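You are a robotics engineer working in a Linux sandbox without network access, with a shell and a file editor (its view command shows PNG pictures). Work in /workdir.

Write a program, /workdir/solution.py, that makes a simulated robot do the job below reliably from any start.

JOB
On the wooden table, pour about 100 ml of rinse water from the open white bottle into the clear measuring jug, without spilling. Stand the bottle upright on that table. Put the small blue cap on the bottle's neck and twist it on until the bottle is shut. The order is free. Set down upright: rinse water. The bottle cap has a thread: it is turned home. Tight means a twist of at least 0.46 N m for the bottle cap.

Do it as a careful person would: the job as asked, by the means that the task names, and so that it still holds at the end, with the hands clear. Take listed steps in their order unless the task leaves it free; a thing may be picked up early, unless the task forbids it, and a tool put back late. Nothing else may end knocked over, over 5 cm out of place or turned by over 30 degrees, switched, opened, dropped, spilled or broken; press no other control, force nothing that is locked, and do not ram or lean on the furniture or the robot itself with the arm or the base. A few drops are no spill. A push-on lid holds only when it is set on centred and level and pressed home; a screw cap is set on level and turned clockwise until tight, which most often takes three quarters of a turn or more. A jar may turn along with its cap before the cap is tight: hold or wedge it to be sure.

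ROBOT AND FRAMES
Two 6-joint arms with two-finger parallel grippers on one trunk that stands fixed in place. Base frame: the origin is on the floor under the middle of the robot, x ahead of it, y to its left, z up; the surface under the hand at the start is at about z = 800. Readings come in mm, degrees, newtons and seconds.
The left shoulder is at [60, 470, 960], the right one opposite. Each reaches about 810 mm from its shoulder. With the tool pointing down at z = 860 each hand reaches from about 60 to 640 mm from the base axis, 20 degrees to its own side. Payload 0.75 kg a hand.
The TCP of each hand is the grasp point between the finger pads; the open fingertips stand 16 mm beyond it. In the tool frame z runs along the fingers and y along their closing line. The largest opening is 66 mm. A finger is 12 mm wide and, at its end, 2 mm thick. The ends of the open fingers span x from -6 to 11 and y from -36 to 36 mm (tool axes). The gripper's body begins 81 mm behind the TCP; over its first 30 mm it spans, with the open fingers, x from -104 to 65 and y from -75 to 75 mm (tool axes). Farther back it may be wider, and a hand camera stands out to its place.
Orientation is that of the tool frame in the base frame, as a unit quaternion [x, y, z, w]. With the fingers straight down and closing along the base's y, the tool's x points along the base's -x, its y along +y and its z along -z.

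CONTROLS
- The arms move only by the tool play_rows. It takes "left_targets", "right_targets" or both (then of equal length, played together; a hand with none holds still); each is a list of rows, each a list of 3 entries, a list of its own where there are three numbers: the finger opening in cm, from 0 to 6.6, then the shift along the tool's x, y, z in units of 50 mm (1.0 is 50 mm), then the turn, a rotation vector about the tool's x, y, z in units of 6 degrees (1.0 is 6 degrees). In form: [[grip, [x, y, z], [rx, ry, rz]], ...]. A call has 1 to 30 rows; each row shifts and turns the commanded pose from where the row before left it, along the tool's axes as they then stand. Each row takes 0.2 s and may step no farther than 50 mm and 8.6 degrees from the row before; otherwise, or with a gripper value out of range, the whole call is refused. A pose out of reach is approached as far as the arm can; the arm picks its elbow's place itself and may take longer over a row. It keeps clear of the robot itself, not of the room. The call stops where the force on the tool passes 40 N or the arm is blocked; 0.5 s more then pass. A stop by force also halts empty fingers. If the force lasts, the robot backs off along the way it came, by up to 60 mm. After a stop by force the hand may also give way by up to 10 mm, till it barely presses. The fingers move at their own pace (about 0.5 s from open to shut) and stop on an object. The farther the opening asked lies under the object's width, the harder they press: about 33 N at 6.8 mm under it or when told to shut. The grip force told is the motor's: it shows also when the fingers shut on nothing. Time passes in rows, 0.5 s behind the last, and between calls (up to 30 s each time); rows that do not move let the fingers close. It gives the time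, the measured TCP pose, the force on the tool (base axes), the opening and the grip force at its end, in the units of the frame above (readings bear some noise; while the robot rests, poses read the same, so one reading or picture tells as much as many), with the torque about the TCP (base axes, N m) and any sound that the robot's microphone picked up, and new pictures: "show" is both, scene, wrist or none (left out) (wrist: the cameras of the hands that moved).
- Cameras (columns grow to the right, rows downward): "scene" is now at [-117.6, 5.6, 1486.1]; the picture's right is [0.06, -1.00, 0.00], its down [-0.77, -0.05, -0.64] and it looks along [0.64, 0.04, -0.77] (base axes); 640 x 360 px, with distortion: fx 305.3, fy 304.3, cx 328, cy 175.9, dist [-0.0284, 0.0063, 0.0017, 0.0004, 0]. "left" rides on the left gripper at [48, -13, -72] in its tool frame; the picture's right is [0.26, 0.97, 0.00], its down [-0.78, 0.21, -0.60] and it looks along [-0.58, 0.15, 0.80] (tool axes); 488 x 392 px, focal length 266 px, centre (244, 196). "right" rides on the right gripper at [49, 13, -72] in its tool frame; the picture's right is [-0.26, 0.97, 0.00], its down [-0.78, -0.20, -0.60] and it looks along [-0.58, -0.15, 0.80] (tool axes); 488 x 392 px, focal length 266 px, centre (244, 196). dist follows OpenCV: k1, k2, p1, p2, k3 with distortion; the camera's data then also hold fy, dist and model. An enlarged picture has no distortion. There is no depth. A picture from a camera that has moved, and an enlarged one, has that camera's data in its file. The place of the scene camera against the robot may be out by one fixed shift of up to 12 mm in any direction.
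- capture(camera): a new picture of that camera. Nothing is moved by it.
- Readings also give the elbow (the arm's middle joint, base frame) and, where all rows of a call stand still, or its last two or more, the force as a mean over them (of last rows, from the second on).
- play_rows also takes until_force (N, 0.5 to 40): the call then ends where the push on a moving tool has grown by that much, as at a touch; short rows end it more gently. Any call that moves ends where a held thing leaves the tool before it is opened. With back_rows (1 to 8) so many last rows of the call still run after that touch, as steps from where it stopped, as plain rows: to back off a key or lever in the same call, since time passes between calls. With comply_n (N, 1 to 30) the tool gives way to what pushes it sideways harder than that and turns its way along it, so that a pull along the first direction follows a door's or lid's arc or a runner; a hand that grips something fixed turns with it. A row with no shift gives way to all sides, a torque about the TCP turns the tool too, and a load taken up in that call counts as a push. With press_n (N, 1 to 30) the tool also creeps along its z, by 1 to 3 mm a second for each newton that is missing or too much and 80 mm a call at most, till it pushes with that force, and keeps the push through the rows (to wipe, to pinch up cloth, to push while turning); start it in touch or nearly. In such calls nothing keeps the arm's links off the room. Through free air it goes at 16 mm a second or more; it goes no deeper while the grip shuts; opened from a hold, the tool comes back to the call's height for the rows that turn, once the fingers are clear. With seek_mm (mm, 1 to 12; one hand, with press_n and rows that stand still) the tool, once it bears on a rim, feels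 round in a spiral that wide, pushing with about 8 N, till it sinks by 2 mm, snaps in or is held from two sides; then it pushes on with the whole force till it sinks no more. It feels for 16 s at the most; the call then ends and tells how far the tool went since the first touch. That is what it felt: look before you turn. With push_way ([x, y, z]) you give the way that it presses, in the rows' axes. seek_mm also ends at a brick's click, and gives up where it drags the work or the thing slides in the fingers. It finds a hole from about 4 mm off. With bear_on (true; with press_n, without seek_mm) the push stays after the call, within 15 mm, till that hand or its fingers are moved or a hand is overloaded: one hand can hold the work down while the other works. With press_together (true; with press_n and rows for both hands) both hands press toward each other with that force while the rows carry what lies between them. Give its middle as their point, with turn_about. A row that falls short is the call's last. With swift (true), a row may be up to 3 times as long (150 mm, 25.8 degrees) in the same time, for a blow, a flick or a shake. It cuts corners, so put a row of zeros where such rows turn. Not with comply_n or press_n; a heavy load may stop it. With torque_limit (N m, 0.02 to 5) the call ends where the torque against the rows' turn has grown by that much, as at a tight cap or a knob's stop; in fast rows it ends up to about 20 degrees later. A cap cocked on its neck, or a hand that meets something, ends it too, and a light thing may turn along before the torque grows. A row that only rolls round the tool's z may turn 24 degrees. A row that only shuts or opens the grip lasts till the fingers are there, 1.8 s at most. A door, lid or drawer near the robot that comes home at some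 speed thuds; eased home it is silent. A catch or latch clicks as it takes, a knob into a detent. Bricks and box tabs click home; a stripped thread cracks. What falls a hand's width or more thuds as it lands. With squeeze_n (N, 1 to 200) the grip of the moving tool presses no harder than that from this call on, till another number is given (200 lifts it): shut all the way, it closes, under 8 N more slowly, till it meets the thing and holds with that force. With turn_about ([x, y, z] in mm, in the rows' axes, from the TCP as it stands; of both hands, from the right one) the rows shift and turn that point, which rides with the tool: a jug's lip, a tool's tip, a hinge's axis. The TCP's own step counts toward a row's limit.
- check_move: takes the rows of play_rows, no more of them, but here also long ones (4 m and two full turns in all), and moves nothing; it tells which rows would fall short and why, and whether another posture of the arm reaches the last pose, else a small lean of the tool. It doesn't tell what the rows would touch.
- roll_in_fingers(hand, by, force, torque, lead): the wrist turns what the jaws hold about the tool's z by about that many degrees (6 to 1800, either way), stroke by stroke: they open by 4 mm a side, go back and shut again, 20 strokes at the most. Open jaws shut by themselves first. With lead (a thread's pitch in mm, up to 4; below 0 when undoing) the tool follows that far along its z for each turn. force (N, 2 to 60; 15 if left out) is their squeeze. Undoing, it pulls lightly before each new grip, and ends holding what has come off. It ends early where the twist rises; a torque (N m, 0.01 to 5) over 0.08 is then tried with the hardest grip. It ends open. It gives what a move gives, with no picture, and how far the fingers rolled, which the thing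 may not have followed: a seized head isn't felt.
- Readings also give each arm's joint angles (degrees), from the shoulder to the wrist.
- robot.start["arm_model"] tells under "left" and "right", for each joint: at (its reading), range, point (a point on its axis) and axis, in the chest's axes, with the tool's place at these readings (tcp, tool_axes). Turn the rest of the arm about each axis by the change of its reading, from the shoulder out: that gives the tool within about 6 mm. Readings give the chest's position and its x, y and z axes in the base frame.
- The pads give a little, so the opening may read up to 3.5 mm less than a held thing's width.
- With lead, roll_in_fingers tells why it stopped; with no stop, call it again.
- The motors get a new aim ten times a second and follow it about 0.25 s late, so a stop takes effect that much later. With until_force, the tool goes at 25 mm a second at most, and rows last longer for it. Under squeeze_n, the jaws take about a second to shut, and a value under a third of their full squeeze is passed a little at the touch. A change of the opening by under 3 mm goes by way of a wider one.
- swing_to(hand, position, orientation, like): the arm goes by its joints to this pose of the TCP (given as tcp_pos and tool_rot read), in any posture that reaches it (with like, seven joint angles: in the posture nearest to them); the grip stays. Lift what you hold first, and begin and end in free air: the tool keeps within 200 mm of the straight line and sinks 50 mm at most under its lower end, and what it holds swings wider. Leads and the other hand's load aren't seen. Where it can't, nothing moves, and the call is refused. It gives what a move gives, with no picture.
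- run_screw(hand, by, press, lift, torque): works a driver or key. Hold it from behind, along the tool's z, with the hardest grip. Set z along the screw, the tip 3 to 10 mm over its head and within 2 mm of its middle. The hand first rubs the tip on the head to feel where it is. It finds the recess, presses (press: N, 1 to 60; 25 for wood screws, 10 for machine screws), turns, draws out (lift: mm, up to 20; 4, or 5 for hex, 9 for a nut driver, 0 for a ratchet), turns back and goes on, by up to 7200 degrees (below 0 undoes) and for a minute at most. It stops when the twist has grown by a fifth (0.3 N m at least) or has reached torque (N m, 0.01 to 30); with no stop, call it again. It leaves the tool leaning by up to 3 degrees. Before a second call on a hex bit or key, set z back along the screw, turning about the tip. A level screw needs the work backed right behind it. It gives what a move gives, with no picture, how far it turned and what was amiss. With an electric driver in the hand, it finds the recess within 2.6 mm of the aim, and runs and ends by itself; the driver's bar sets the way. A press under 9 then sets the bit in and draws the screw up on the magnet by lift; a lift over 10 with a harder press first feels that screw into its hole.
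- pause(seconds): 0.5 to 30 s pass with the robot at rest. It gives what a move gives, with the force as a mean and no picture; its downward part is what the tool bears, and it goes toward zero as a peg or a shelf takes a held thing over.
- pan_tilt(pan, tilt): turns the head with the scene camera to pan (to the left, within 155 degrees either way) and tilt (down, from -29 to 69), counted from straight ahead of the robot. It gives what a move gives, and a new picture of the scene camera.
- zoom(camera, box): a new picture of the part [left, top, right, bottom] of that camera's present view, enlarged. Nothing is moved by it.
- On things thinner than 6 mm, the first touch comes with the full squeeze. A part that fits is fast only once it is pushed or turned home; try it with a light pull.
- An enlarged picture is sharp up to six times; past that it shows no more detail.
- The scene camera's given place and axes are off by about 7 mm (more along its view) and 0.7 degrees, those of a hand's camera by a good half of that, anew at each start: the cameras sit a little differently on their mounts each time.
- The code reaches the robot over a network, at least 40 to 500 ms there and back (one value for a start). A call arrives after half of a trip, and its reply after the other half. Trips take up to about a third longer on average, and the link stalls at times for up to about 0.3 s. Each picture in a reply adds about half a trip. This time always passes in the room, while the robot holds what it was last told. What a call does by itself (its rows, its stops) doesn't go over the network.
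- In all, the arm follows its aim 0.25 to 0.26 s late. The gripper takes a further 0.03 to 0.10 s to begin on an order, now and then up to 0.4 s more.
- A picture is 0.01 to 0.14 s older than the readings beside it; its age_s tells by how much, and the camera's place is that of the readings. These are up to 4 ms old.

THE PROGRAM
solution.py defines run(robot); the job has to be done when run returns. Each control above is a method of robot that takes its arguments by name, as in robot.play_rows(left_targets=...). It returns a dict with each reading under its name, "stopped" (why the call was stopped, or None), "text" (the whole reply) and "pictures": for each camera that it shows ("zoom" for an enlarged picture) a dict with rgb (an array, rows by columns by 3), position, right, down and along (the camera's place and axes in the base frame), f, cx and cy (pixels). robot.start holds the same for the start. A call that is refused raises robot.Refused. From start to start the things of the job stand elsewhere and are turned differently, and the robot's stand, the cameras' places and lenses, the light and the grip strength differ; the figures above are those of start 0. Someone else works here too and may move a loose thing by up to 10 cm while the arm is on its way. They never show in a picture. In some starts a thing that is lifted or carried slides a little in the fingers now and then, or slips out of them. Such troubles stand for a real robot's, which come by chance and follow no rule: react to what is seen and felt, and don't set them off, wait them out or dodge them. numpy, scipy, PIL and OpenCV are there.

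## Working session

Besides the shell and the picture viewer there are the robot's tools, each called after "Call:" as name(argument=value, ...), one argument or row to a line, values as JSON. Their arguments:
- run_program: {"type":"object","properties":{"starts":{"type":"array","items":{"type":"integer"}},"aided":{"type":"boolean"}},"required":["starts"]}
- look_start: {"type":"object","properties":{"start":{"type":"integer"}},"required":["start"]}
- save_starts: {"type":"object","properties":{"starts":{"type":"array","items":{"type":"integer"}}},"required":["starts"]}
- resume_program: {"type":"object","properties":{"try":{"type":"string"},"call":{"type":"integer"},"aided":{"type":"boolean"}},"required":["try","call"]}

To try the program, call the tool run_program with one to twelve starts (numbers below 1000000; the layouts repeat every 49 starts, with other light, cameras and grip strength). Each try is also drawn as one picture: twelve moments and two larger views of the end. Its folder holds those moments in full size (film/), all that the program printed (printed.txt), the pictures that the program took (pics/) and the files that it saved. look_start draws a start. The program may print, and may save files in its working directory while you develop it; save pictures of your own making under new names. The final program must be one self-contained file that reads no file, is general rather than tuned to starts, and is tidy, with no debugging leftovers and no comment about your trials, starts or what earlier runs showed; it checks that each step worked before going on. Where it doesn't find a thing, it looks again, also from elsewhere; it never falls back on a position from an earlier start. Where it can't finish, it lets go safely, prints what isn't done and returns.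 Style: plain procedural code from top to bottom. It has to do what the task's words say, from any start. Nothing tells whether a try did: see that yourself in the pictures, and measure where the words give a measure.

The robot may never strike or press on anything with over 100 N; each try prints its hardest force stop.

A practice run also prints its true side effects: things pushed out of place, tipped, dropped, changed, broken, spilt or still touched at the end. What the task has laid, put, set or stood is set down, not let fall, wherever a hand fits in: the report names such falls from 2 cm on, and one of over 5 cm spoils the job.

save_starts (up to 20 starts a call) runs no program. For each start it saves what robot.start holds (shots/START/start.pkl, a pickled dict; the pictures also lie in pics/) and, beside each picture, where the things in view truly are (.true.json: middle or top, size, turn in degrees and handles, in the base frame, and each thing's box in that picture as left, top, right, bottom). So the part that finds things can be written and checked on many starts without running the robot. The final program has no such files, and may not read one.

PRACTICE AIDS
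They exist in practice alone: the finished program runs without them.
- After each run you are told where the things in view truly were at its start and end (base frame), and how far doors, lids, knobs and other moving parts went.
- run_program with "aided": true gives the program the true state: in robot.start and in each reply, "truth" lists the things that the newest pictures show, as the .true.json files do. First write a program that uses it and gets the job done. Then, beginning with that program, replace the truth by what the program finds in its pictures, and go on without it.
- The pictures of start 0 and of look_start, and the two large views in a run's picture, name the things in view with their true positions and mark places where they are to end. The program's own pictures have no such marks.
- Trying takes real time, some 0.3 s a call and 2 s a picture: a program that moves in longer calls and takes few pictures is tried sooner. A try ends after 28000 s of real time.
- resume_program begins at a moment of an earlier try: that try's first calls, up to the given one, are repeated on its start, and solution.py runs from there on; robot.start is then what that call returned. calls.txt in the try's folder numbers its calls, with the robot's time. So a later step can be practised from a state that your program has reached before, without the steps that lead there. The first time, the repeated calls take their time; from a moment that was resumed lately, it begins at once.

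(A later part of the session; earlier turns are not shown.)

```bash
cd /workdir/dev; cat p5_*.py p6_*.py
```

```text
# ---------------------------------------------------------------- mapping the table and calibrating on its grain

# All joints but the last, which is turned so that the camera faces the table.
SURVEY_POSTURES = [[17, 18, 45, 0, 100], [16, 28, 42, 65, 78], [15, -19, 116, 89, 42], [40, -15, 105, 0, 85],
                   [65, -28, 118, -85, 36], [66, 28, 38, -76, 84], [62, 16, 46, 4, 96]]
SCENE_SPREAD = [0.5, 0.5, 0.5, 7, 7, 7]
ARM_SPREAD = [3.0] * 6 + [0.3] * 3 + [4.0] * 3


def wood_in(image, likely):
    """Where an overhead image has the colour that most of its `likely` part has."""
    green = image[..., 1]
    hue = np.diff(np.log(image + 3), axis=2)
    likely = likely & (green > 0.6 * np.percentile(green[likely], 90))
    return np.all(np.abs(hue - np.median(hue[likely], 0)) < [0.12, 0.2], 2) & (green > 0.45 * np.median(green[likely]))


def grain_of(image, wood):
    shade, weight = np.log(image[..., 1] + 5), wood.astype(np.float32)
    fine, broad = (cv2.GaussianBlur(shade * weight, (0, 0), size) / (cv2.GaussianBlur(weight, (0, 0), size) + 1e-4)
                   for size in (1, 7))
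    return np.clip((fine - broad) * weight, -0.12, 0.12)


def table_tiles(job):
    """Enlarged pictures of the scene camera that cover the table."""
    lens = lens_of(job, "scene")
    pixels = np.clip(project(lens, job.table), 0, lens.size)
    low, extent = pixels.min(0), np.ptp(pixels, axis=0)
    size = lens.size / 3
    counts = np.ceil(extent / size / 0.94).astype(int)
    for step in np.ndindex(*counts):
        corner = np.clip(low + (extent - size) * step / np.maximum(counts - 1, 1), 0, lens.size - size)
        yield look_box(job, "scene", np.r_[corner, corner + size])


def map_table(job):
    """Find the table's outline with the scene camera. Returns the grain of its wood, and where that is seen."""
    job.now = job.robot.pan_tilt(pan=3, tilt=47)
    picture = job.now["pictures"]["scene"]
    job.scene_pose = np.array(picture["position"], float), picture_axes(picture)
    view = make_view(picture, *job.scene_pose)
    image, seen = overhead(view, view.soft)
    ahead = np.all(np.abs(MAP[..., :2] - [650, 100]) < 250, 2)
    wood = cv2.morphologyEx((wood_in(image, ahead) & seen).astype(np.uint8), cv2.MORPH_OPEN, np.ones((11, 11)))
    contours = cv2.findContours(wood, cv2.RETR_EXTERNAL, cv2.CHAIN_APPROX_SIMPLE)[0]
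    if not contours:
        raise GiveUp("the table was not found")
    hull = cv2.convexHull(max(contours, key=cv2.contourArea))
    job.table = MAP[hull[:, 0, 1], hull[:, 0, 0]]
    for view in table_tiles(job):
        tile, seen = overhead(view, view.soft)
        image[seen] = tile[seen]
    wood = wood_in(image, ahead) & (cv2.fillConvexPoly(np.zeros_like(wood), hull, 1) > 0)
    return grain_of(image, wood), wood


def peak_shift(before, peak, after):
    return (before - after) / (2 * min(before + after - 2 * peak, -1e-9))


def match_grain(table_grain, grain, wood, search):
    """Pairs of map points at which patches of a view's grain appear and at which they belong."""
    half, pairs = 22, []
    for i in range(half, wood.shape[0] - half, 18):
        for j in range(half, wood.shape[1] - half, 18):
            if wood[i - half:i + half, j - half:j + half].mean() > 0.93:
                top, left = max(0, i - half - search), max(0, j - half - search)
                fit = cv2.matchTemplate(table_grain[top:i + half + search, left:j + half + search],
                                        grain[i - half:i + half, j - half:j + half], cv2.TM_CCOEFF_NORMED)
                a, b = np.unravel_index(fit.argmax(), fit.shape)
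                if fit[a, b] > 0.45 and 0 < a < fit.shape[0] - 1 and 0 < b < fit.shape[1] - 1:
                    shift = [peak_shift(*fit[a - 1:a + 2, b]), peak_shift(*fit[a, b - 1:b + 2]), 0]
                    pairs.append((MAP[i, j], MAP[top + a + half, left + b + half] + MAP_CELL * np.array(shift)))
    return np.array(pairs).reshape(-1, 2, 3)


def register(view, table_grain, table_wood):
    """Points of the table's map and the pixels at which a hand camera's view shows them, or None."""
    def moved(x):
        return placed(view, view.position + x[3:], view.axes @ turn(x[:3]))

    for search, tolerance in ((60, 6), (20, 3), (6, 1.5), (4, 1)):
        image, seen = overhead(view, view.soft)
        seen &= np.sum((MAP - view.position) ** 2, 2) < 9 * view.focal[0] * (view.position[2] - TABLE)
        if np.sum(seen & table_wood) < 5000:
            return None
        wood = seen & wood_in(image, seen & table_wood)
        pairs = match_grain(table_grain, grain_of(image, wood), wood, search)
        if len(pairs) < 8:
            return None
        pixels, points = project(view, pairs[:, 0]), pairs[:, 1]
        agree = cv2.findHomography(points[:, :2], pixels, cv2.RANSAC, tolerance)[1][:, 0] > 0
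        pixels, points = pixels[agree], points[agree]
        view = moved(least_squares(lambda x: np.r_[(project(moved(x), points) - pixels).ravel(), x[:3] / 20, x[3:] / 100],
                                   np.zeros(6), x_scale=[1, 1, 1, 8, 8, 8]).x)
    if len(points) < 25:
        return None
    some = np.linspace(0, len(points) - 1, 25).astype(int)
    return points[some], pixels[some]


def on_true_table(job, points):
    """Where points of the map, which was drawn before the scene camera was calibrated, truly are."""
    position, axes = camera_pose(job, "scene")
    return along_rays(position, (points - job.scene_pose[0]) @ job.scene_pose[1] @ axes.T, TABLE)


def fit_calibration(job, mounts, sightings, start, rounds):
    """Fit the joints' offsets and the cameras' mounts to what was seen. Returns the fit and its miss in pixels."""
    spread = np.r_[SCENE_SPREAD, ARM_SPREAD, ARM_SPREAD]

    def misses(x):
        values = x * spread
        job.scene_error = values[:6]
        for hand, part in zip(HANDS, values[6:].reshape(2, 12)):
            arm = job.arms[hand]
            arm.offsets, arm.eye_axes, arm.eye = part[:6], turn(part[6:9]) @ mounts[hand][1], mounts[hand][0] + part[9:]
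        found = [x]
        for hand, q, tcp, points, pixels in sightings:
            arm = job.arms[hand]
            tcp, axes = true_pose(hand, q, tcp, arm.offsets)
            lens = placed(job.lenses[hand], tcp + axes @ arm.eye, axes @ arm.eye_axes)
            found.append((project(lens, on_true_table(job, points)) - pixels).ravel())
        return np.concatenate(found)

    x = least_squares(misses, start, loss="soft_l1", f_scale=2, max_nfev=rounds).x
    return x, np.median(np.abs(misses(x)[len(x):]))


def near_table(job):
    """The middle of the table's near half."""
    return np.r_[job.table[:, 0].min() + 380, (job.table[:, 1].min() + job.table[:, 1].max()) / 2, TABLE]


def survey_posture(job, hand, first_joints, target):
    """The given joint angles, with the hand turned so that it stays high and its camera faces a point."""
    def merit(q):
        tcp, axes = forward(hand, q)
        aimed = unit(target - tcp - axes @ job.arms[hand].eye) @ axes @ job.arms[hand].eye_axes[:, 2]
        return aimed + min(gap_to_posts(arm_balls(hand, q), ROOF) - 65, 0) / 50

    return max((np.r_[first_joints, roll] for roll in np.arange(-155.0, 156, 10)), key=merit)


def calibrate(job):
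    """Find the errors of the joints' readings and of the cameras' places from views of the table's grain."""
    table_grain, table_wood = map_table(job)
    mounts = {hand: (job.arms[hand].eye, job.arms[hand].eye_axes) for hand in HANDS}
    sightings, fit = [], np.zeros(30)
    for hand in HANDS:
        for count, first_joints in enumerate(SURVEY_POSTURES, 1):
            travel(job, hand, survey_posture(job, hand, first_joints, near_table(job)))
            play(job, hand, [], rest=2)
            match = register(look(job, hand), table_grain, table_wood)
            if match is not None:
                sightings.append((hand, read_joints(job.now, hand), read_pose(job.now, hand)[0], *match))
                if count in (1, 3):
                    fit, miss = fit_calibration(job, mounts, sightings, fit, 4)
        travel(job, hand, PARKED)
        if sum(sighting[0] == hand for sighting in sightings) < 3:
            raise GiveUp(f"the {hand} arm could not be calibrated")
    fit, miss = fit_calibration(job, mounts, sightings, fit, 15)
    log('calibrated', round(miss, 2), job.scene_error.round(2), *[job.arms[hand].offsets.round(2) for hand in HANDS])
    if miss > 1.5:
        raise GiveUp("the arms could not be calibrated")
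    job.table = on_true_table(job, job.table)


# ---------------------------------------------------------------- finding the things

# The height and the radius of the ball that a close look at each thing takes in.
CLOSE_LOOKS = {"bottle": (135, 75), "jug": (5, 65), "cap": (8, 40)}
MOVED = 12.0


def confirm(job, camera, thing, place):
    """Take a close look for a thing at a place, and note where exactly it stands if it is there.

    Less of it has to show if that is just where it last stood.
    """
    height, radius = CLOSE_LOOKS[thing]
    lens = lens_of(job, camera)
    if not in_picture(lens, project(lens, place + Z * height), 15):
        return False
    view = look_at(job, camera, place + Z * height, radius)
    share, found = fit_thing(view, thing, place, bool(job.shots))
    keep('confirm', thing, camera, view, place, found, share)
    log('  confirm', thing, camera, round(share, 2), found.round(1))
    if share >= GOOD_FIT:
        job.places[thing] = found
    return share >= GOOD_FIT or share > 0.4 and thing in job.places and distance(found, job.places[thing]) < 2.5


def search(job, camera, thing, view):
    guesses = jug_guesses(view) if thing == "jug" else blue_guesses(view, thing)
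    guesses = [place for place in guesses if on_table(job, place, 5)][:6]
    fits = sorted((fit_thing(view, thing, place, bool(job.shots)) for place in guesses), key=lambda fit: -fit[0])
    return any(confirm(job, camera, thing, place) for share, place in fits if share > 0.4)


def lookouts(job, hand, target):
    """High postures, clear of the other arm, in which a hand's camera sees a point over its fingers."""
    postures = []
    for reach, slope in ((450, 50), (550, 38), (600, 52), (700, 29), (750, 42)):
        for yaw in heading(target - SHOULDER[hand]) + np.array([0, 40, -40, 20, -20, 60, -60]):
            axes = from_side(yaw, slope - 14)
            tcp = target - from_side(yaw, slope)[:, 2] * reach - axes @ job.arms[hand].eye
            if ease(job, hand, [(tcp, axes)], ROOF, beside=other_balls(job, hand)) > 0.3:
                postures.append(posture(hand, tcp, axes))
    return postures


def locate(job, thing):
    """Without moving, look for a thing where it last stood and then all over the table. Returns whether it shows."""
    last = job.places.get(thing)
    return (last is not None and any(confirm(job, camera, thing, last) for camera in ("scene", *HANDS))
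            or any(search(job, "scene", thing, view) for view in table_tiles(job)))


def look_around(job, hand, thing):
    """Look for a thing from several sides with a hand's camera. Returns whether it shows."""
    found = False
    for q in lookouts(job, hand, job.places.get(thing, near_table(job)))[:5]:
        travel(job, hand, q)
        found = search(job, hand, thing, look(job, hand))
        if found:
            break
    park(job, [hand])
    return found


def find(job, *things):
    """Get the empty hands out of the way, and find where things stand."""
    park(job)
    for thing in things:
        if not (locate(job, thing) or any(look_around(job, hand, thing) for hand in HANDS)):
            raise GiveUp(f"the {thing} was not found standing on the table")


def has_moved(job, thing):
    """Whether a thing shows at another place than where it last stood."""
    before = job.places[thing]
    return locate(job, thing) and distance(job.places[thing], before) > MOVED


def sight(job, hand, thing, guess, depth_spread):
    """The bottle's mouth or the cap's open side, as a hand's camera shows it near a guess; None if it is not there."""
    edges_of, middle = {"bottle": (ring_edges, -12), "cap": (cap_edges, 8)}[thing]
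    view = look_at(job, hand, guess + Z * middle, 42)
    pose, share = fit_outline([view], edges_of, [*guess, 0, 0], [20, 20, depth_spread, 0.1, 0.1], (9, 4, 1.5, 0.7))
    log('  sight', thing, hand, round(share, 2), pose[:3].round(1), (pose[:3] - guess).round(1))
    keep('sight', thing, hand, view, guess, pose, share)
    return pose[:3] if share > 0.5 and np.linalg.norm(pose[:3] - guess) < 15 else None


def clear_view(lens, jug, balls):
    """How well a camera sees the water in the jug past balls: 0 where they begin to hide it, 1 at best."""
    ray, rays = jug - lens.position, balls[:, :3] - lens.position
    reach, reaches = np.linalg.norm(ray), np.linalg.norm(rays, axis=1)
    apart = np.arccos(np.clip(unit(rays) @ unit(ray), -1, 1)) - np.arcsin(np.minimum(balls[:, 3] / reaches, 1))
    pixels_per_mm = 6 * lens.focal[0] / reach * distance(jug, lens.position) / reach
    return min((apart.min() * reach - 45) / 40, pixels_per_mm / 1.3, 2 * in_picture(lens, project(lens, jug), 45) - 1)


def post_watcher(job, hand, poses):
    """Choose the camera that is to watch the jug while a hand pours through poses, and bring it into place."""
    jug, free, load = job.places["jug"], other(hand), job.arms[hand].bottle
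    swept = np.vstack([arm_balls(hand, q, 32) for q in coarse_path(hand, poses)])
    waiting = posture(hand, *poses[2])
    hiding = np.vstack([arm_balls(hand, waiting, 32), carried_balls(hand, waiting, load)])
    options = [(clear_view(lens_of(job, "scene"), jug, np.vstack([hiding, arm_balls(free, PARKED)])), "scene", PARKED)]
    for q in lookouts(job, free, jug):
        balls, (tcp, axes), arm = arm_balls(free, q), forward(free, q), job.arms[free]
        lens = placed(job.lenses[free], tcp + axes @ arm.eye, axes @ arm.eye_axes)
        score = clear_view(lens, jug, np.vstack([hiding, balls[:2 * len(FINGER_BALLS)]]))
        options.append((min(score, (gap_between(balls, swept) - 30) / 20), free, q))
    log('watchers', [round(option[0], 2) for option in options])
    _, camera, q = max(options, key=lambda option: option[0])
    travel(job, free, q)
    return camera
```

```bash
cd /workdir/dev; cat p7_*.py p8_*.py
```

```text
# ---------------------------------------------------------------- planning grips, carries and the pour

# Heights of the TCP over the table, for a hand that comes from the side and for one that points down.
NECK_GRIP, SHOULDER_GRIP, OVER_MOUTH, HIGH = 171.0, 145.0, 216.0, 325.0
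CAP_GRIP, OVER_NECK = 19.5, 250.0
CARRY_LIFT = 30.0
# A way to pour that clears the jug: how far the mouth is from its axis, how high over the table, and the tilt.
POUR_WAY = ((160, BOTTLE_HEIGHT + CARRY_LIFT, 0), (115, 240, 45), (32, 236, 68), (24, 232, 76), (24, 232, 88))


def side_approach(place, yaw, pitch, height=NECK_GRIP):
    """Tool poses that come down on a standing bottle: high over it, just over it and round it."""
    axes = from_side(yaw, pitch)
    return [(place + Z * HIGH - toward(yaw) * 40, axes), (place + Z * OVER_MOUTH, axes), (place + Z * height, axes)]


def top_approach(hand, place, yaw, lean):
    """Tool poses that come down on the cap, the tool leaning away from the arm's shoulder."""
    outward = toward(heading(place - SHOULDER[hand]))
    axes = turn(np.cross(outward, Z) * lean) @ from_above(yaw)
    return [(place + Z * OVER_NECK - outward * 80, axes), (place + Z * 65, axes), (place + Z * (CAP_GRIP + lean / 15), axes)]


def upright_load(pitch):
    axes = from_side(0, pitch).T
    return axes @ Z * (BOTTLE_HEIGHT - NECK_GRIP), axes


def carry_pose(place, yaw, pitch):
    return place + Z * (NECK_GRIP + CARRY_LIFT), from_side(yaw, pitch)


def pour_pose(jug, yaw, sense, load, back, height, tilt):
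    """The tool pose that holds the bottle tilted sideways, toward the jug."""
    way = toward(yaw + 90 * sense)
    axes = turn(np.cross(Z, way) * tilt) @ turn(Z * yaw) @ load[1].T
    return jug + Z * height - way * back - axes @ load[0], axes


def yaws_for(hand, place):
    return heading(place - SHOULDER[hand]) + np.arange(-90, 91, 10)


def side_grips(job, hand, place, height=NECK_GRIP, pitches=(0, 15, 30)):
    """(ease, yaw, pitch) of the side grips that a hand can take of the bottle at a place, the easiest first."""
    posts = posts_but(job.places, "bottle")
    grips = [(ease(job, hand, side_approach(place, yaw, pitch, height), posts) - pitch / 150, yaw, pitch)
             for pitch in pitches for yaw in yaws_for(hand, place)]
    return sorted((grip for grip in grips if grip[0] > 0), reverse=True)


def is_free(job, thing, place):
    """Whether a thing can be set down at a place."""
    return on_table(job, place, 65) and all(distance(place, taken) > WRAPS[thing][0][0] + WRAPS[name][0][0] + 20
                                            for name, taken in job.places.items() if name != thing)


def free_places(job, thing, near):
    grid = (np.array([x, y, TABLE]) for x in range(260, 640, 40) for y in range(-200, 400, 40))
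    return sorted((place for place in grid if is_free(job, thing, place)), key=lambda place: distance(place, near))


def pours(job, hand):
    """(ease, yaw, pitch, starting place, sense) of the ways in which a hand can pour."""
    jug, posts, found = job.places["jug"], posts_but(job.places, "bottle"), []
    for pitch in (0, 15):
        load = upright_load(pitch)
        for yaw in yaws_for(hand, jug):
            for sense in (1, -1):
                place = jug - toward(yaw + 90 * sense) * POUR_WAY[0][0]
                score = ease(job, hand, side_approach(place, yaw, pitch), posts) if is_free(job, "bottle", place) else 0
                if score > 0:
                    poses = [pour_pose(jug, yaw, sense, load, *step) for step in POUR_WAY]
                    found.append((min(score, ease(job, hand, poses, [])) - pitch / 75, yaw, pitch, place, sense))
    return [way for way in found if way[0] > 0]


def best_carry(job, hand, grips, place, ends):
    """(ease, hand, grip, end) of the easiest carry from a grip at a place to an end (ease, yaw, pitch, place, ...)."""
    pairs = [(min(grip[0], end[0]) * (1 - abs(grip[1] - end[1]) / 600), grip, end)
             for grip in grips for end in ends if grip[2] == end[2]]
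    best, posts = (0.0, hand, None, None), posts_but(job.places, "bottle")
    for bound, grip, end in sorted(pairs, key=lambda pair: -pair[0])[:120]:
        if bound <= best[0]:
            break
        poses = [carry_pose(place, *grip[1:]), carry_pose(end[3], *end[1:3])]
        score = min(bound, ease(job, hand, poses, posts, upright_load(grip[2])))
        if score > best[0]:
            best = (score, hand, grip, end)
    return best


def easiest(plans):
    return max(plans, key=lambda plan: plan[0])


def plan_move(job, grips, merit):
    """The easiest carry, from the hands' given grips, to a free place that has merit for what comes next."""
    start, best = job.places["bottle"], (0.0, None, None, None)
    for place in free_places(job, "bottle", start):
        ends = {hand: side_grips(job, hand, place, pitches={grip[2] for grip in grips[hand]}) for hand in grips}
        bound = max((end[0] for hand in grips for end in ends[hand]), default=0)
        value = merit(place) if bound > best[0] else 0
        for hand in grips:
            rated = [(min(end[0], value), *end[1:], place) for end in ends[hand]]
            best = easiest([best, best_carry(job, hand, grips[hand], start, rated)])
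        if best[0] > 0.7:
            break
    return best


def cap_grips(job, hand, places, lean, beside=None):
    """(ease, yaw) of the grips that a hand can take of the cap from above, the easiest first."""
    yaws = heading(places["cap"] - SHOULDER[hand]) + (np.arange(-135, 136, 45) if lean == 0 else np.zeros(1))
    posts = posts_but(places, "cap")
    return sorted(((ease(job, hand, top_approach(hand, places["cap"], yaw, lean), posts, beside=beside), yaw)
                   for yaw in yaws), reverse=True)


def plan_capping(job, capper, place):
    """(ease, the holder's grip, the capper's grip) for capping the bottle at a place."""
    holder, places = other(capper), {**job.places, "bottle": place}
    axes = from_above(heading(place - SHOULDER[capper]))
    reach = ease(job, capper, [(place + Z * OVER_NECK, axes), (place + Z * BOTTLE_HEIGHT, axes)], [])
    holds = side_grips(job, holder, place, SHOULDER_GRIP, [0]) if reach > 0 else []
    if not holds:
        return 0.0, None, None
    holding = posture(holder, *side_approach(place, *holds[0][1:], SHOULDER_GRIP)[-1])
    grip = cap_grips(job, capper, places, 0, arm_balls(holder, holding))[0]
    return min(2 * reach, holds[0][0], 4 * grip[0]), holds[0], grip


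# ---------------------------------------------------------------- handling the bottle

def rise_clear(job, hand):
    """Open the hand, and lift it above everything on the table."""
    job.arms[hand].bottle = job.arms[hand].cap = None
    set_grip(job, hand, WIDE_OPEN)
    tcp, axes = tool_pose(job, hand)
    if axes[2, 2] < -0.8:
        clear = tcp + Z * 40
        high = np.r_[tcp[:2], max(TABLE + OVER_NECK, clear[2])] - toward(heading(tcp - SHOULDER[hand])) * 80
    else:
        clear = np.r_[tcp[:2], max(TABLE + OVER_MOUTH, tcp[2])]
        high = np.r_[tcp[:2], TABLE + HIGH] - toward(heading(axes[:, 2])) * 40
    glide(job, hand, [(clear, axes)], mm=12, free=False)
    glide(job, hand, [(high, axes)])


def close_on_bottle(job, hand, yaw, pitch, height):
    """Come down on the bottle, watching it, and grip it at a height. False if things are not as planned."""
    axes = from_side(yaw, pitch)
    travel(job, hand, posture(hand, *side_approach(job.places["bottle"], yaw, pitch)[0]))
    if has_moved(job, "jug"):
        return False
    mouth = sight(job, hand, "bottle", job.places["bottle"] + Z * BOTTLE_HEIGHT, 0.5)
    if mouth is None:
        return False
    for level, within in ((OVER_MOUTH, 3.0), (NECK_GRIP, 1.5)):
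        goal = mouth + Z * (level - BOTTLE_HEIGHT)
        glide(job, hand, [(goal, axes)], mm=15)
        settle(job, hand, goal, axes, within)
        mouth = sight(job, hand, "bottle", mouth, 2.0)
        if mouth is None:
            rise_clear(job, hand)
            return False
    job.places["bottle"] = np.r_[mouth[:2], TABLE]
    for level in (NECK_GRIP + height) / 2, height:
        settle(job, hand, mouth + Z * (level - BOTTLE_HEIGHT), axes, 1.2, tries=5)
    set_grip(job, hand, 0)
    log('gripped', hand, opening(job, hand), job.now[hand + '_grasp_force'], job.now['clock'])
    narrowest, widest = (28.5, 32.5) if height == NECK_GRIP else (48, 64)
    if not narrowest < opening(job, hand) < widest:
        rise_clear(job, hand)
        return False
    return True


def slide_in_fingers(job, hand, pitch):
    """Note where the bottle now sits in the hand. Returns how far it has slid down, infinite if it is gone."""
    arm = job.arms[hand]
    mouth, axes = arm.bottle
    tcp, tool_axes = tool_pose(job, hand)
    view = look_at(job, hand, tcp + tool_axes @ (mouth - axes[:, 2] * 18), 42)
    view = placed(view, axes.T @ (arm.eye - mouth), axes.T @ arm.eye_axes)
    pose, share = fit_outline([view], held_ring_edges, np.zeros(5), [0.7, 1.5, 10, 0.5, 0.5], (12, 4, 1.5, 0.7))
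    keep('held', hand, view, pose, share)
    if share > 0.4:
        arm.bottle = mouth + axes @ pose[:3], axes
    slide = (upright_load(pitch)[0] - arm.bottle[0]) @ axes[:, 2]
    log('  in hand', hand, round(share, 2), pose.round(1), 'slide', round(slide, 1), 'opening', opening(job, hand), job.now['clock'])
    return slide if opening(job, hand) > 20 else np.inf


def held_at(job, hand, place, yaw, lift):
    """The tool pose that holds the bottle upright, so far above a place on the table."""
    mouth, axes = job.arms[hand].bottle
    tool_axes = turn(Z * yaw) @ axes.T
    return place + Z * (BOTTLE_HEIGHT + lift) - tool_axes @ mouth, tool_axes


def set_down(job, hand):
    """Lower the upright bottle until the table bears it, and let go."""
    place, yaw = job.places["bottle"], heading(tool_pose(job, hand)[1][:, 2])
    if opening(job, hand) > 20:
        glide(job, hand, [held_at(job, hand, place, yaw, 10)], mm=8)
        settle(job, hand, *held_at(job, hand, place, yaw, 8), 3.0, tries=3)
        for depth in (6, 11, 16, 21):
            glide(job, hand, [held_at(job, hand, place, yaw, -depth)], mm=4, free=False)
            above = tool_pose(job, hand)[0][2] - held_at(job, hand, place, yaw, 0)[0][2]
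            log('  down', depth, round(above, 1))
            if above + depth > 8 and above < 5:
                break
    rise_clear(job, hand)


def carry(job, hand, grip, end):
    """Pick the bottle up by its neck and carry it low over the table. False if it is not held at the end."""
    _, yaw, pitch = grip
    if not close_on_bottle(job, hand, yaw, pitch, NECK_GRIP):
        return False
    if has_moved(job, "jug"):
        rise_clear(job, hand)
        return False
    start, job.arms[hand].bottle = job.places["bottle"], upright_load(pitch)
    slide_in_fingers(job, hand, pitch)
    for _ in range(3):
        glide(job, hand, [held_at(job, hand, start, yaw, CARRY_LIFT)], mm=8)
        log('  lift', (tool_pose(job, hand)[0] - held_at(job, hand, start, yaw, 0)[0]).round(1))
        if tool_pose(job, hand)[0][2] > held_at(job, hand, start, yaw, CARRY_LIFT - 7)[0][2]:
            break
    return carry_on(job, hand, grip, end)


def carry_on(job, hand, grip, end):
    """Carry the held bottle in stages to an end of a plan. False if it has slipped and is no longer held."""
    start, (_, yaw, pitch) = job.places["bottle"], grip
    stages = int(distance(start, end[3]) / 130) + 1
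    for stage in range(stages + 1):
        place = job.places["bottle"] = start + (end[3] - start) * stage / stages
        if stage:
            pose = held_at(job, hand, place, yaw + (end[1] - yaw) * stage / stages, CARRY_LIFT)
            glide(job, hand, [pose], mm=18, degrees=5)
        slide = slide_in_fingers(job, hand, pitch)
        if slide == np.inf or slide > 8 and is_free(job, "bottle", place):
            set_down(job, hand)
            return False
    return True


def move_bottle(job, merit):
    """Stand the bottle at a place that has more merit than where it is."""
    grips = {hand: side_grips(job, hand, job.places["bottle"]) for hand in HANDS}
    score, hand, grip, end = plan_move(job, {hand: grips[hand] for hand in HANDS if grips[hand]}, merit)
    log('move', score, hand, grip, end)
    if score <= 0:
        raise GiveUp("no hand can bring the bottle to where it is needed")
    if carry(job, hand, grip, end):
        set_down(job, hand)


# ---------------------------------------------------------------- pouring

WANTED_ML = 100.0
FIRST_TILT, SHOT_SECONDS = 79.5, 3.0
# A shot yields so much more for each further degree of tilt; the water that stays lies a degree lower for each so much.
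SHOT_ML_PER_DEGREE, HELD_ML_PER_DEGREE = 12.0, 19.0


def measure_shot(job, camera):
    """Note what the jug holds after the last shot, once the water is still. False if the camera does not show it."""
    readings = []
    for _ in range(6):
        job.now = job.robot.pause(seconds=1.5)
        jug = job.places["jug"]
        view = look_at(job, camera, jug + Z * 10, 65)
        share, place = fit_thing(view, "jug", jug, True)
        ml, contrast = water_in(view, place)
        log('  level', camera, round(share, 2), place.round(1), round(ml, 1), round(contrast, 3), job.now['clock'])
        keep('level', camera, view, jug, place, share, ml)
        if share >= GOOD_FIT:
            readings.append(ml)
        if len(readings) > 1 and abs(readings[-1] - readings[-2]) < 3:
            break
    if readings:
        job.shots[-1].ml = np.mean(readings[-2:])
    log('SHOT', job.shots)
    return bool(readings)


def next_tilt(shots):
    """The tilt for the next shot, from what the last one yielded."""
    if not shots:
        return FIRST_TILT
    last = max(shots[-1].ml - (shots[-2].ml if len(shots) > 1 else 0), 0)
    wanted = min(WANTED_ML - shots[-1].ml, 50)
    return min(shots[-1].tilt + last / HELD_ML_PER_DEGREE + (wanted - last) / SHOT_ML_PER_DEGREE, POUR_WAY[-1][2])


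def enough_poured(job):
    return bool(job.shots) and (job.shots[-1].ml or 0) > 0.92 * WANTED_ML


def pour_shots(job, hand, end, tolerated_slide):
    """Tilt the held bottle in short shots until the jug holds enough, or until the grip or the jug has shifted."""
    _, yaw, pitch, _, sense = end
    jug, arm = job.places["jug"], job.arms[hand]

    def poses(*steps):
        return [pour_pose(jug, yaw, sense, arm.bottle, *step) for step in steps]

    def ready():
        return (slide_in_fingers(job, hand, pitch) < tolerated_slide
                and locate(job, "jug") and distance(job.places["jug"], jug) < MOVED)

    upright, halfway, waiting, pouring, _ = POUR_WAY
    watcher = post_watcher(job, hand, poses(*POUR_WAY))
    if not ready():
        return
    glide(job, hand, poses(halfway, waiting), mm=15, degrees=4)
    settle(job, hand, *poses(waiting)[0], 2.5, tries=3)
    while not enough_poured(job) and len(job.shots) < 8 and ready():
        job.shots.append(SimpleNamespace(tilt=next_tilt(job.shots), ml=None))
        glide(job, hand, poses((*pouring[:2], job.shots[-1].tilt)), mm=4, degrees=2)
        log('  tilted', round(job.shots[-1].tilt, 2), np.degrees(np.arccos((tool_pose(job, hand)[1] @ arm.bottle[1])[2, 2])).round(2), (tool_pose(job, hand)[0] + tool_pose(job, hand)[1] @ arm.bottle[0] - jug).round(1), job.now['clock'])
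        job.now = job.robot.pause(seconds=SHOT_SECONDS)
        glide(job, hand, poses(waiting), mm=8, degrees=4)
        if not measure_shot(job, watcher):
            break
    glide(job, hand, poses(halfway, upright), mm=15, degrees=5)


def pour_water(job):
    """Pour the water and stand the bottle down again, if possible where it can be capped."""
    for attempt in range(12):
        find(job, "bottle", "jug")
        if job.shots and job.shots[-1].ml is None and not measure_shot(job, "scene"):
            raise GiveUp("the water in the jug could not be measured")
        if enough_poured(job):
            return
        ways = {hand: pours(job, hand) for hand in HANDS}

        def plan_from(place):
            return easiest(best_carry(job, hand, side_grips(job, hand, place) if ways[hand] else [], place, ways[hand])
                           for hand in HANDS)

        score, hand, grip, end = plan_from(job.places["bottle"])
        log('pour plan', score, hand, grip, end, job.now['clock'])
        if score <= 0.1:
            move_bottle(job, lambda place: plan_from(place)[0])
        elif carry(job, hand, grip, end):
            pour_shots(job, hand, end, 3.0 + attempt / 2)
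            park(job, [other(hand)])
            if enough_poured(job):
                return stand_for_capping(job, hand, end)
            set_down(job, hand)
    raise GiveUp("the bottle could not be brought over the jug")
```

```bash
cd /workdir/dev; cat p9_*.py x_log.py e22.py ex.sh build.sh
```

```text
# ---------------------------------------------------------------- capping

# How far below the rim the cap's open side is at least once the cap is seated.
SEATED = 8.0
# Twists in N m: the one to stop at, and the least that counts as tight with the friction of the wrist in it.
FIRM_TWIST, LEAST_TWIST = 0.78, 0.6


def capping_merit(job, place):
    return max(plan_capping(job, capper, place)[0] for capper in HANDS)


def stand_for_capping(job, hand, held):
    """Set the held bottle down, at a place that suits the capping if the hand can reach one."""
    grip = (1.0, *held[1:3])
    score, _, _, end = plan_move(job, {hand: [grip]}, lambda place: capping_merit(job, place))
    log('stand', score, end)
    if carry_on(job, hand, grip, end if score > 0 else held):
        set_down(job, hand)


def cap_in_fingers(job, hand):
    """Note where the cap sits in the hand. Returns its pose (open side and lean), None if it is gone, and the view."""
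    arm = job.arms[hand]
    tcp, axes = tool_pose(job, hand)
    guess = tcp + axes @ arm.cap
    view = look_at(job, hand, guess, 36)
    lean = np.degrees([axes[1, 2], -axes[0, 2]])
    pose, share = max((fit_outline([view], held_cap_edges, np.r_[guess, lean + axes[:2, 1] * pivot], [5, 5, 5, 8, 8],
                                   (5, 2, 0.7, 0.5)) for pivot in (0, -7, 7)), key=lambda fit: fit[1])
    log('  cap in hand', round(share, 2), (axes.T @ (pose[:3] - tcp)).round(1), 'lean', pose[3:].round(1), 'pivot', (axes[:2, :2].T @ (pose[3:] - lean)).round(1), opening(job, hand), job.now['clock'])
    keep('cap', hand, view, pose, share)
    if opening(job, hand) < 30 or share < 0.35:
        return None, view
    arm.cap = axes.T @ (pose[:3] - tcp)
    return pose, view


def close_on_cap(job, hand, yaw, lean):
    """Come down on the cap, watching it, and grip it. False if it is not where it was, or was missed."""
    planned = job.places["cap"]
    over, (near, axes), (at, _) = top_approach(hand, planned, yaw, lean)
    travel(job, hand, posture(hand, *over))
    cap = sight(job, hand, "cap", planned, 0.5)
    if cap is None or has_moved(job, "jug"):
        return False
    for goal, within in ((near, 2.5), (at + Z * 12, 1.2)):
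        glide(job, hand, [(goal + cap - planned, axes)], mm=20)
        settle(job, hand, goal + cap - planned, axes, within, tries=5)
        cap = sight(job, hand, "cap", cap, 2.0)
        if cap is None:
            rise_clear(job, hand)
            return False
    settle(job, hand, at + cap - planned, axes, 1.2)
    set_grip(job, hand, 0)
    log('cap gripped', opening(job, hand), job.now['clock'])
    if not 34 < opening(job, hand) < 39:
        rise_clear(job, hand)
        return False
    tcp, axes = tool_pose(job, hand)
    job.arms[hand].cap, job.places["cap"] = axes.T @ (cap - tcp), np.r_[cap[:2], TABLE]
    return True


def lay_cap(job, hand):
    """Lower the cap to its place on the table, and let go."""
    axes = tool_pose(job, hand)[1]
    tcp = job.places["cap"] - axes @ job.arms[hand].cap
    if opening(job, hand) > 30:
        glide(job, hand, [(tcp + Z * 12, axes)], mm=15)
        settle(job, hand, tcp + Z * 8, axes, 2.5, tries=3)
        glide(job, hand, [(tcp - Z * 4, axes)], mm=4, free=False)
    rise_clear(job, hand)


def fetch_cap(job):
    """Bring the cap to where a hand can grip it from straight above, if it lies farther off."""
    for _ in range(6):
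        start = job.places["cap"]
        if max(cap_grips(job, hand, {"cap": start}, 0)[0][0] for hand in HANDS) > 0.15:
            return
        score, yaw, lean, hand = max((*cap_grips(job, hand, job.places, lean)[0], lean, hand)
                                     for hand in HANDS for lean in (15, 28))
        axes = top_approach(hand, start, yaw, lean)[0][1]
        ways = ([(start + Z * 55, axes), (place + Z * 55, axes)] for place in free_places(job, "cap", start)
                if cap_grips(job, hand, {**job.places, "cap": place}, 0)[0][0] > 0.8)
        way = next((way for way in ways if ease(job, hand, way, posts_but(job.places, "cap")) > 0), None)
        log('fetch', score, yaw, lean, hand, way and way[1][0])
        if score <= 0 or way is None:
            break
        if close_on_cap(job, hand, yaw, lean):
            glide(job, hand, way, mm=15)
            job.places["cap"] = np.r_[way[1][0][:2], TABLE]
            cap_in_fingers(job, hand)
            lay_cap(job, hand)
        find(job, "bottle", "jug", "cap")
    raise GiveUp("the cap is out of reach")


def cap_over_neck(job, hand, mouth):
    """The bottle's mouth, from the same picture as the held cap's place; None if either is not found."""
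    cap, view = cap_in_fingers(job, hand)
    if cap is None:
        return None
    hiding = [cap[:3] + CAP @ leaning(cap[3:]).T]
    pose, share = fit_outline([view], lambda *seen: ring_edges(*seen, hiding), np.r_[mouth, 0, 0], [5, 5, 2, 0.3, 0.3],
                              (6, 2, 0.7, 0.5))
    log('  neck', round(share, 2), pose[:3].round(1), 'cap-neck', (cap[:3] - pose[:3]).round(1))
    return pose[:3] if share > 0.4 else None


def seat_cap(job, hand):
    """Hook the held cap over the neck at a slant, level it and push it down. Returns whether it is seated."""
    arm, mouth = job.arms[hand], job.places["bottle"] + Z * BOTTLE_HEIGHT
    level = from_above(heading(-tool_pose(job, hand)[1][:, 0]))
    slanted, aside = level @ turn(Y * -8), level[:, 0] * 1.5
    for _ in range(4):
        glide(job, hand, [(mouth + aside + Z * 16 - slanted @ arm.cap, slanted)], mm=10)
        for height, within in ((14, 2.5), (5, 1.0), (5, 1.0)):
            settle(job, hand, mouth + aside + Z * height, slanted, within, arm.cap)
            mouth = cap_over_neck(job, hand, mouth)
            if mouth is None:
                return False
        for shift, axes in ((aside - Z * 4, slanted), (-aside - Z * 5, slanted), (-aside / 2 - Z * 8, level), (-Z * 13, level)):
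            nudge(job, hand, pose_error(job, hand, mouth + shift, axes, arm.cap), arm.cap, axes is slanted, free=False)
        cap, _ = cap_in_fingers(job, hand)
        if cap is None:
            return False
        log('seated?', (cap[:3] - mouth).round(1), cap[3:].round(1), job.now['clock'])
        if mouth[2] - cap[2] > SEATED and np.linalg.norm(cap[3:]) < 3.5:
            return True
        glide(job, hand, [(mouth + Z * 16 - level @ arm.cap, level)], mm=5, free=False)
    return False


def twist_of(job, hand):
    """The twist with which the hand turns the cap clockwise, in N m."""
    return -float(job.now[hand + "_ft_torque"] @ read_pose(job.now, hand)[1][:, 2])


def roll(job, hand, degrees):
    """Roll the tool about its axis, clockwise as seen from behind, leaving the other joints' aims as they are."""
    aim = posture(hand, *job.arms[hand].aim)
    play(job, hand, [aim + np.r_[np.zeros(5), SIDE[hand] * degrees * t] for t in eased(max(abs(degrees) / 8, 1))], rest=2)


def twist_tight(job, hand):
    """Turn the seated cap clockwise, taking new grips as needed. Returns the twist reached and the angle turned."""
    turned, twists = 0.0, [0.0]
    while turned < 900 and max(twists) < FIRM_TWIST:
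        if SIDE[hand] * read_joints(job.now, hand)[5] > 155:
            set_grip(job, hand, 50)
            roll(job, hand, -240)
            set_grip(job, hand, 0)
        step = 5.0 if twists[-1] > 0.25 else 12.0
        roll(job, hand, step)
        turned += step
        twists.append(twist_of(job, hand))
        log('  twist', turned, round(twists[-1], 2), job.now[other(hand) + '_ft_torque'], opening(job, hand), opening(job, other(hand)), (tool_pose(job, hand)[0]).round(1), round(tool_pose(job, other(hand))[0][2], 1), job.now.get('sound', ''))
        if len(twists) > 8 and min(twists[-8:]) > 0.3 and max(twists[-4:]) < max(twists[-8:-4]) + 0.02:
            break
    return max(twists), turned


def cap_is_on(job):
    """Whether a camera shows the cap level and low on the neck of the standing bottle."""
    find(job, "bottle")
    guess = job.places["bottle"] + Z * (BOTTLE_HEIGHT - 11)
    view = look_at(job, "scene", guess, 40)
    pose, share = fit_outline([view], cap_edges, [*guess, 0, 0], [1, 1, 4, 2, 2], (5, 2, 1))
    log('final', round(share, 2), (pose[:3] - guess).round(1), pose[3:].round(1))
    keep('final', view, pose)
    return share > 0.5 and abs(pose[2] - guess[2]) < 5


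def bring_cap_to_neck(job, hand, yaw):
    """Pick the cap up and seat it on the neck. If that fails, the cap is left on the table and False is returned."""
    if not close_on_cap(job, hand, yaw, 0):
        return False
    over, near, _ = top_approach(hand, job.places["cap"], yaw, 0)
    glide(job, hand, [near], mm=10)
    if cap_in_fingers(job, hand)[0] is not None and job.arms[hand].cap[2] < CAP_GRIP + 4:
        glide(job, hand, [over], mm=20)
        above = posture(hand, job.places["bottle"] + Z * OVER_NECK, from_above(0))
        wound_back = np.r_[above[:5], job.arms[hand].offsets[5] - 160 * SIDE[hand]]
        travel(job, hand, wound_back)
        if cap_in_fingers(job, hand)[0] is not None and seat_cap(job, hand):
            return True
        glide(job, hand, [forward(hand, wound_back)], mm=10, free=False)
        travel(job, hand, posture(hand, *over))
        glide(job, hand, [near], mm=20)
    lay_cap(job, hand)
    return False


def shut_bottle(job):
    """Hold the bottle with one hand, and with the other put the cap on and twist it tight."""
    for _ in range(10):
        find(job, "bottle", "jug", "cap")
        fetch_cap(job)
        score, hold, grip, capper = easiest((*plan_capping(job, hand, job.places["bottle"]), hand) for hand in HANDS)
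        holder = other(capper)
        log('cap plan', score, hold, grip, capper, job.now['clock'])
        if score <= 0.05:
            move_bottle(job, lambda place: capping_merit(job, place))
        elif close_on_bottle(job, holder, *hold[1:], SHOULDER_GRIP):
            if bring_cap_to_neck(job, capper, grip[1]):
                break
            rise_clear(job, holder)
    else:
        raise GiveUp("the cap could not be put on the neck")
    checkpoint(job, 'seated')
    tcp, axes = tool_pose(job, holder)
    glide(job, holder, [(tcp - Z * 15, axes)], mm=5, free=False)
    twist, turned = twist_tight(job, capper)
    cap_in_fingers(job, capper)
    log('twisted', twist, turned)
    for hand in (capper, holder):
        relax(job, hand)
        rise_clear(job, hand)
        park(job, [hand])
    if twist < LEAST_TWIST or not cap_is_on(job):
        raise GiveUp("the cap could not be twisted tight")


# ---------------------------------------------------------------- the job

def new_job(robot):
    start = robot.start
    return SimpleNamespace(robot=robot, now=start, scene_error=np.zeros(6), places={}, shots=[],
                           arms={hand: new_arm(start, hand) for hand in HANDS},
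                           lenses={name: make_view(picture, None, None) for name, picture in start["pictures"].items()})


def run(robot):
    job = new_job(robot)
    try:
        park(job)
        calibrate(job)
        checkpoint(job, 'calibrated')
        find(job, "bottle", "jug", "cap")
        fetch_cap(job)
        pour_water(job)
        checkpoint(job, 'poured')
        shut_bottle(job)
        print(f"Done: about {job.shots[-1].ml:.0f} ml poured, the bottle stands upright and its cap is tight.")
    except GiveUp as reason:
        print("Not done:", reason)


import pickle, time, traceback
np.set_printoptions(suppress=True, linewidth=220, legacy='1.25')
KEPT=[]; CALLS=[0]
def log(*a): print(*a, flush=True)
def slim(o):
    if isinstance(o,SimpleNamespace) and hasattr(o,'rgb'): return dict(view=1,jpg=cv2.imencode('.png',o.rgb)[1],position=o.position,axes=o.axes,f=o.focal[0],fy=o.focal[1],cx=o.centre[0],cy=o.centre[1],dist=o.dist)
    return o
def keep(*a): KEPT.append(tuple(slim(o) for o in a))
def checkpoint(job,name):
    log('CHECKPOINT',name,'call',CALLS[0],'clock',job.now['clock'],'cpu',round(time.process_time()),'wall',round(time.time()-T0))
    pickle.dump({k:v for k,v in vars(job).items() if k not in('robot','now')},open(name+'.pkl','wb'))
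class Counting:
    def __init__(s,r): s.r=r; s.start=r.start; s.Refused=r.Refused; s.press=None
    def __getattr__(s,n):
        def f(**k):
            CALLS[0]+=1
            r=getattr(s.r,n)(**k)
            if r.get('sound'): log('SOUND',r['sound'],r.get('clock'))
            p=[l for l in r.get('text','').split('\n') if l.startswith('hardest press')]
            if p and p!=s.press: s.press=p; log('PRESS',p,r.get('clock'),CALLS[0],r.get('left_joint angles'),r.get('right_joint angles'))
            return r
        return f
def restore(robot,path):
    job=SimpleNamespace(**pickle.load(open(path,'rb'))); job.robot=robot; job.now=robot.start
    return job
T0=time.time()
main=run
def run(robot):
    try: (globals().get('experiment') or main)(Counting(robot))
    except Exception: print(traceback.format_exc())
    print('cpu',round(time.process_time()),'wall',round(time.time()-T0),'calls',CALLS[0])
    pickle.dump(KEPT,open('log.pkl','wb'))


def experiment(robot):
    global POUR_WAY
    job=restore(robot,'/workdir/runs/030_start3/calibrated.pkl'); h='right'; arm=job.arms[h]
    find(job,'bottle','jug','cap'); jug=job.places['jug']
    yaw=20; axes=from_side(yaw); fw=toward(yaw)
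    travel(job,h,posture(h,*side_approach(job.places['bottle'],yaw,0)[0]))
    mouth=job.places['bottle']+Z*188
    for level,within in ((216,3),(175,1.5)):
        goal=mouth+Z*(level-188)-fw*D; glide(job,h,[(goal,axes)],mm=15); settle(job,h,goal,axes,within); mouth=sight(job,h,'bottle',mouth,3)
    settle(job,h,mouth+Z*(H-188)-fw*D,axes,.8); set_grip(job,h,0); print('opening',opening(job,h))
    p,R=tool_pose(job,h); arm.bottle=R.T@(mouth-p),axes.T; print('mouth in hand',arm.bottle[0])
    slide_in_fingers(job,h,0); start=np.r_[mouth[:2],mouth[2]-188]
    for _ in range(2): glide(job,h,[held_at(job,h,start,yaw,30)],mm=8)
    sense=-1; yaw=YAW; way=toward(yaw+(90-PHI)*sense)
    def pose(back,height,tilt):
        a=turn(np.cross(Z,way)*tilt)@turn(Z*yaw)@arm.bottle[1].T
        return jug+Z*height-way*back-a@arm.bottle[0],a
    top=232-PHI
    W=[(160,218,0),(115,max(top+8,225),45),(32,top+4,68)]
    poses=[pose(*w) for w in W]
    print('ease',ease(job,h,poses+[pose(24,top,85)],posts_but(job.places,'bottle'),arm.bottle))
    glide(job,h,poses[:1],mm=18,degrees=5); slide_in_fingers(job,h,0)
    w=post_watcher(job,h,poses+[pose(24,top,85)]); print(w)
    glide(job,h,poses[1:],mm=15,degrees=4); settle(job,h,*poses[2],2.5,tries=3)
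    def snap():
        p,R=tool_pose(job,h); m=p+R@arm.bottle[0]
        keep('x',look_at(job,w,m-way*60-Z*50,150)); keep('x',look_at(job,h,m,45)); keep('x',look_at(job,'scene',m-way*60-Z*50,130))
    slide_in_fingers(job,h,0); snap()
    for T in TILTS:
        job.shots.append(SimpleNamespace(tilt=T,ml=None))
        glide(job,h,[pose(24,top,T)],mm=4,degrees=2); print('tilt',np.degrees(np.arccos((tool_pose(job,h)[1]@arm.bottle[1])[2,2])),job.now['clock'],opening(job,h))
        snap(); job.now=robot.pause(seconds=1); print(job.now['clock'])
        glide(job,h,poses[2:],mm=8,degrees=4); measure_shot(job,w)
    slide_in_fingers(job,h,0); snap()
    glide(job,h,poses[1::-1],mm=15,degrees=5); slide_in_fingers(job,h,0)
    keep('x',look_at(job,'scene',jug-way*80+Z*60,170));keep('x',look_at(job,w,jug-way*80+Z*60,170))
#!/bin/bash
cd /workdir/dev; f=$1; shift; cat p[1-9]_*.py x_log.py $f > ../solution.py; echo "$@" >> ../solution.py; python3 -m py_compile ../solution.py
#!/bin/bash
# debug build: build.sh ; final build: build.sh final
cd /workdir/dev
if [ "$1" = final ]; then python3 strip.py > ../solution.py; else cat p[1-9]_*.py x_log.py > ../solution.py; fi
python3 -m py_compile ../solution.py && (python3 -m pyflakes ../solution.py 2>/dev/null; wc -l ../solution.py)
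```

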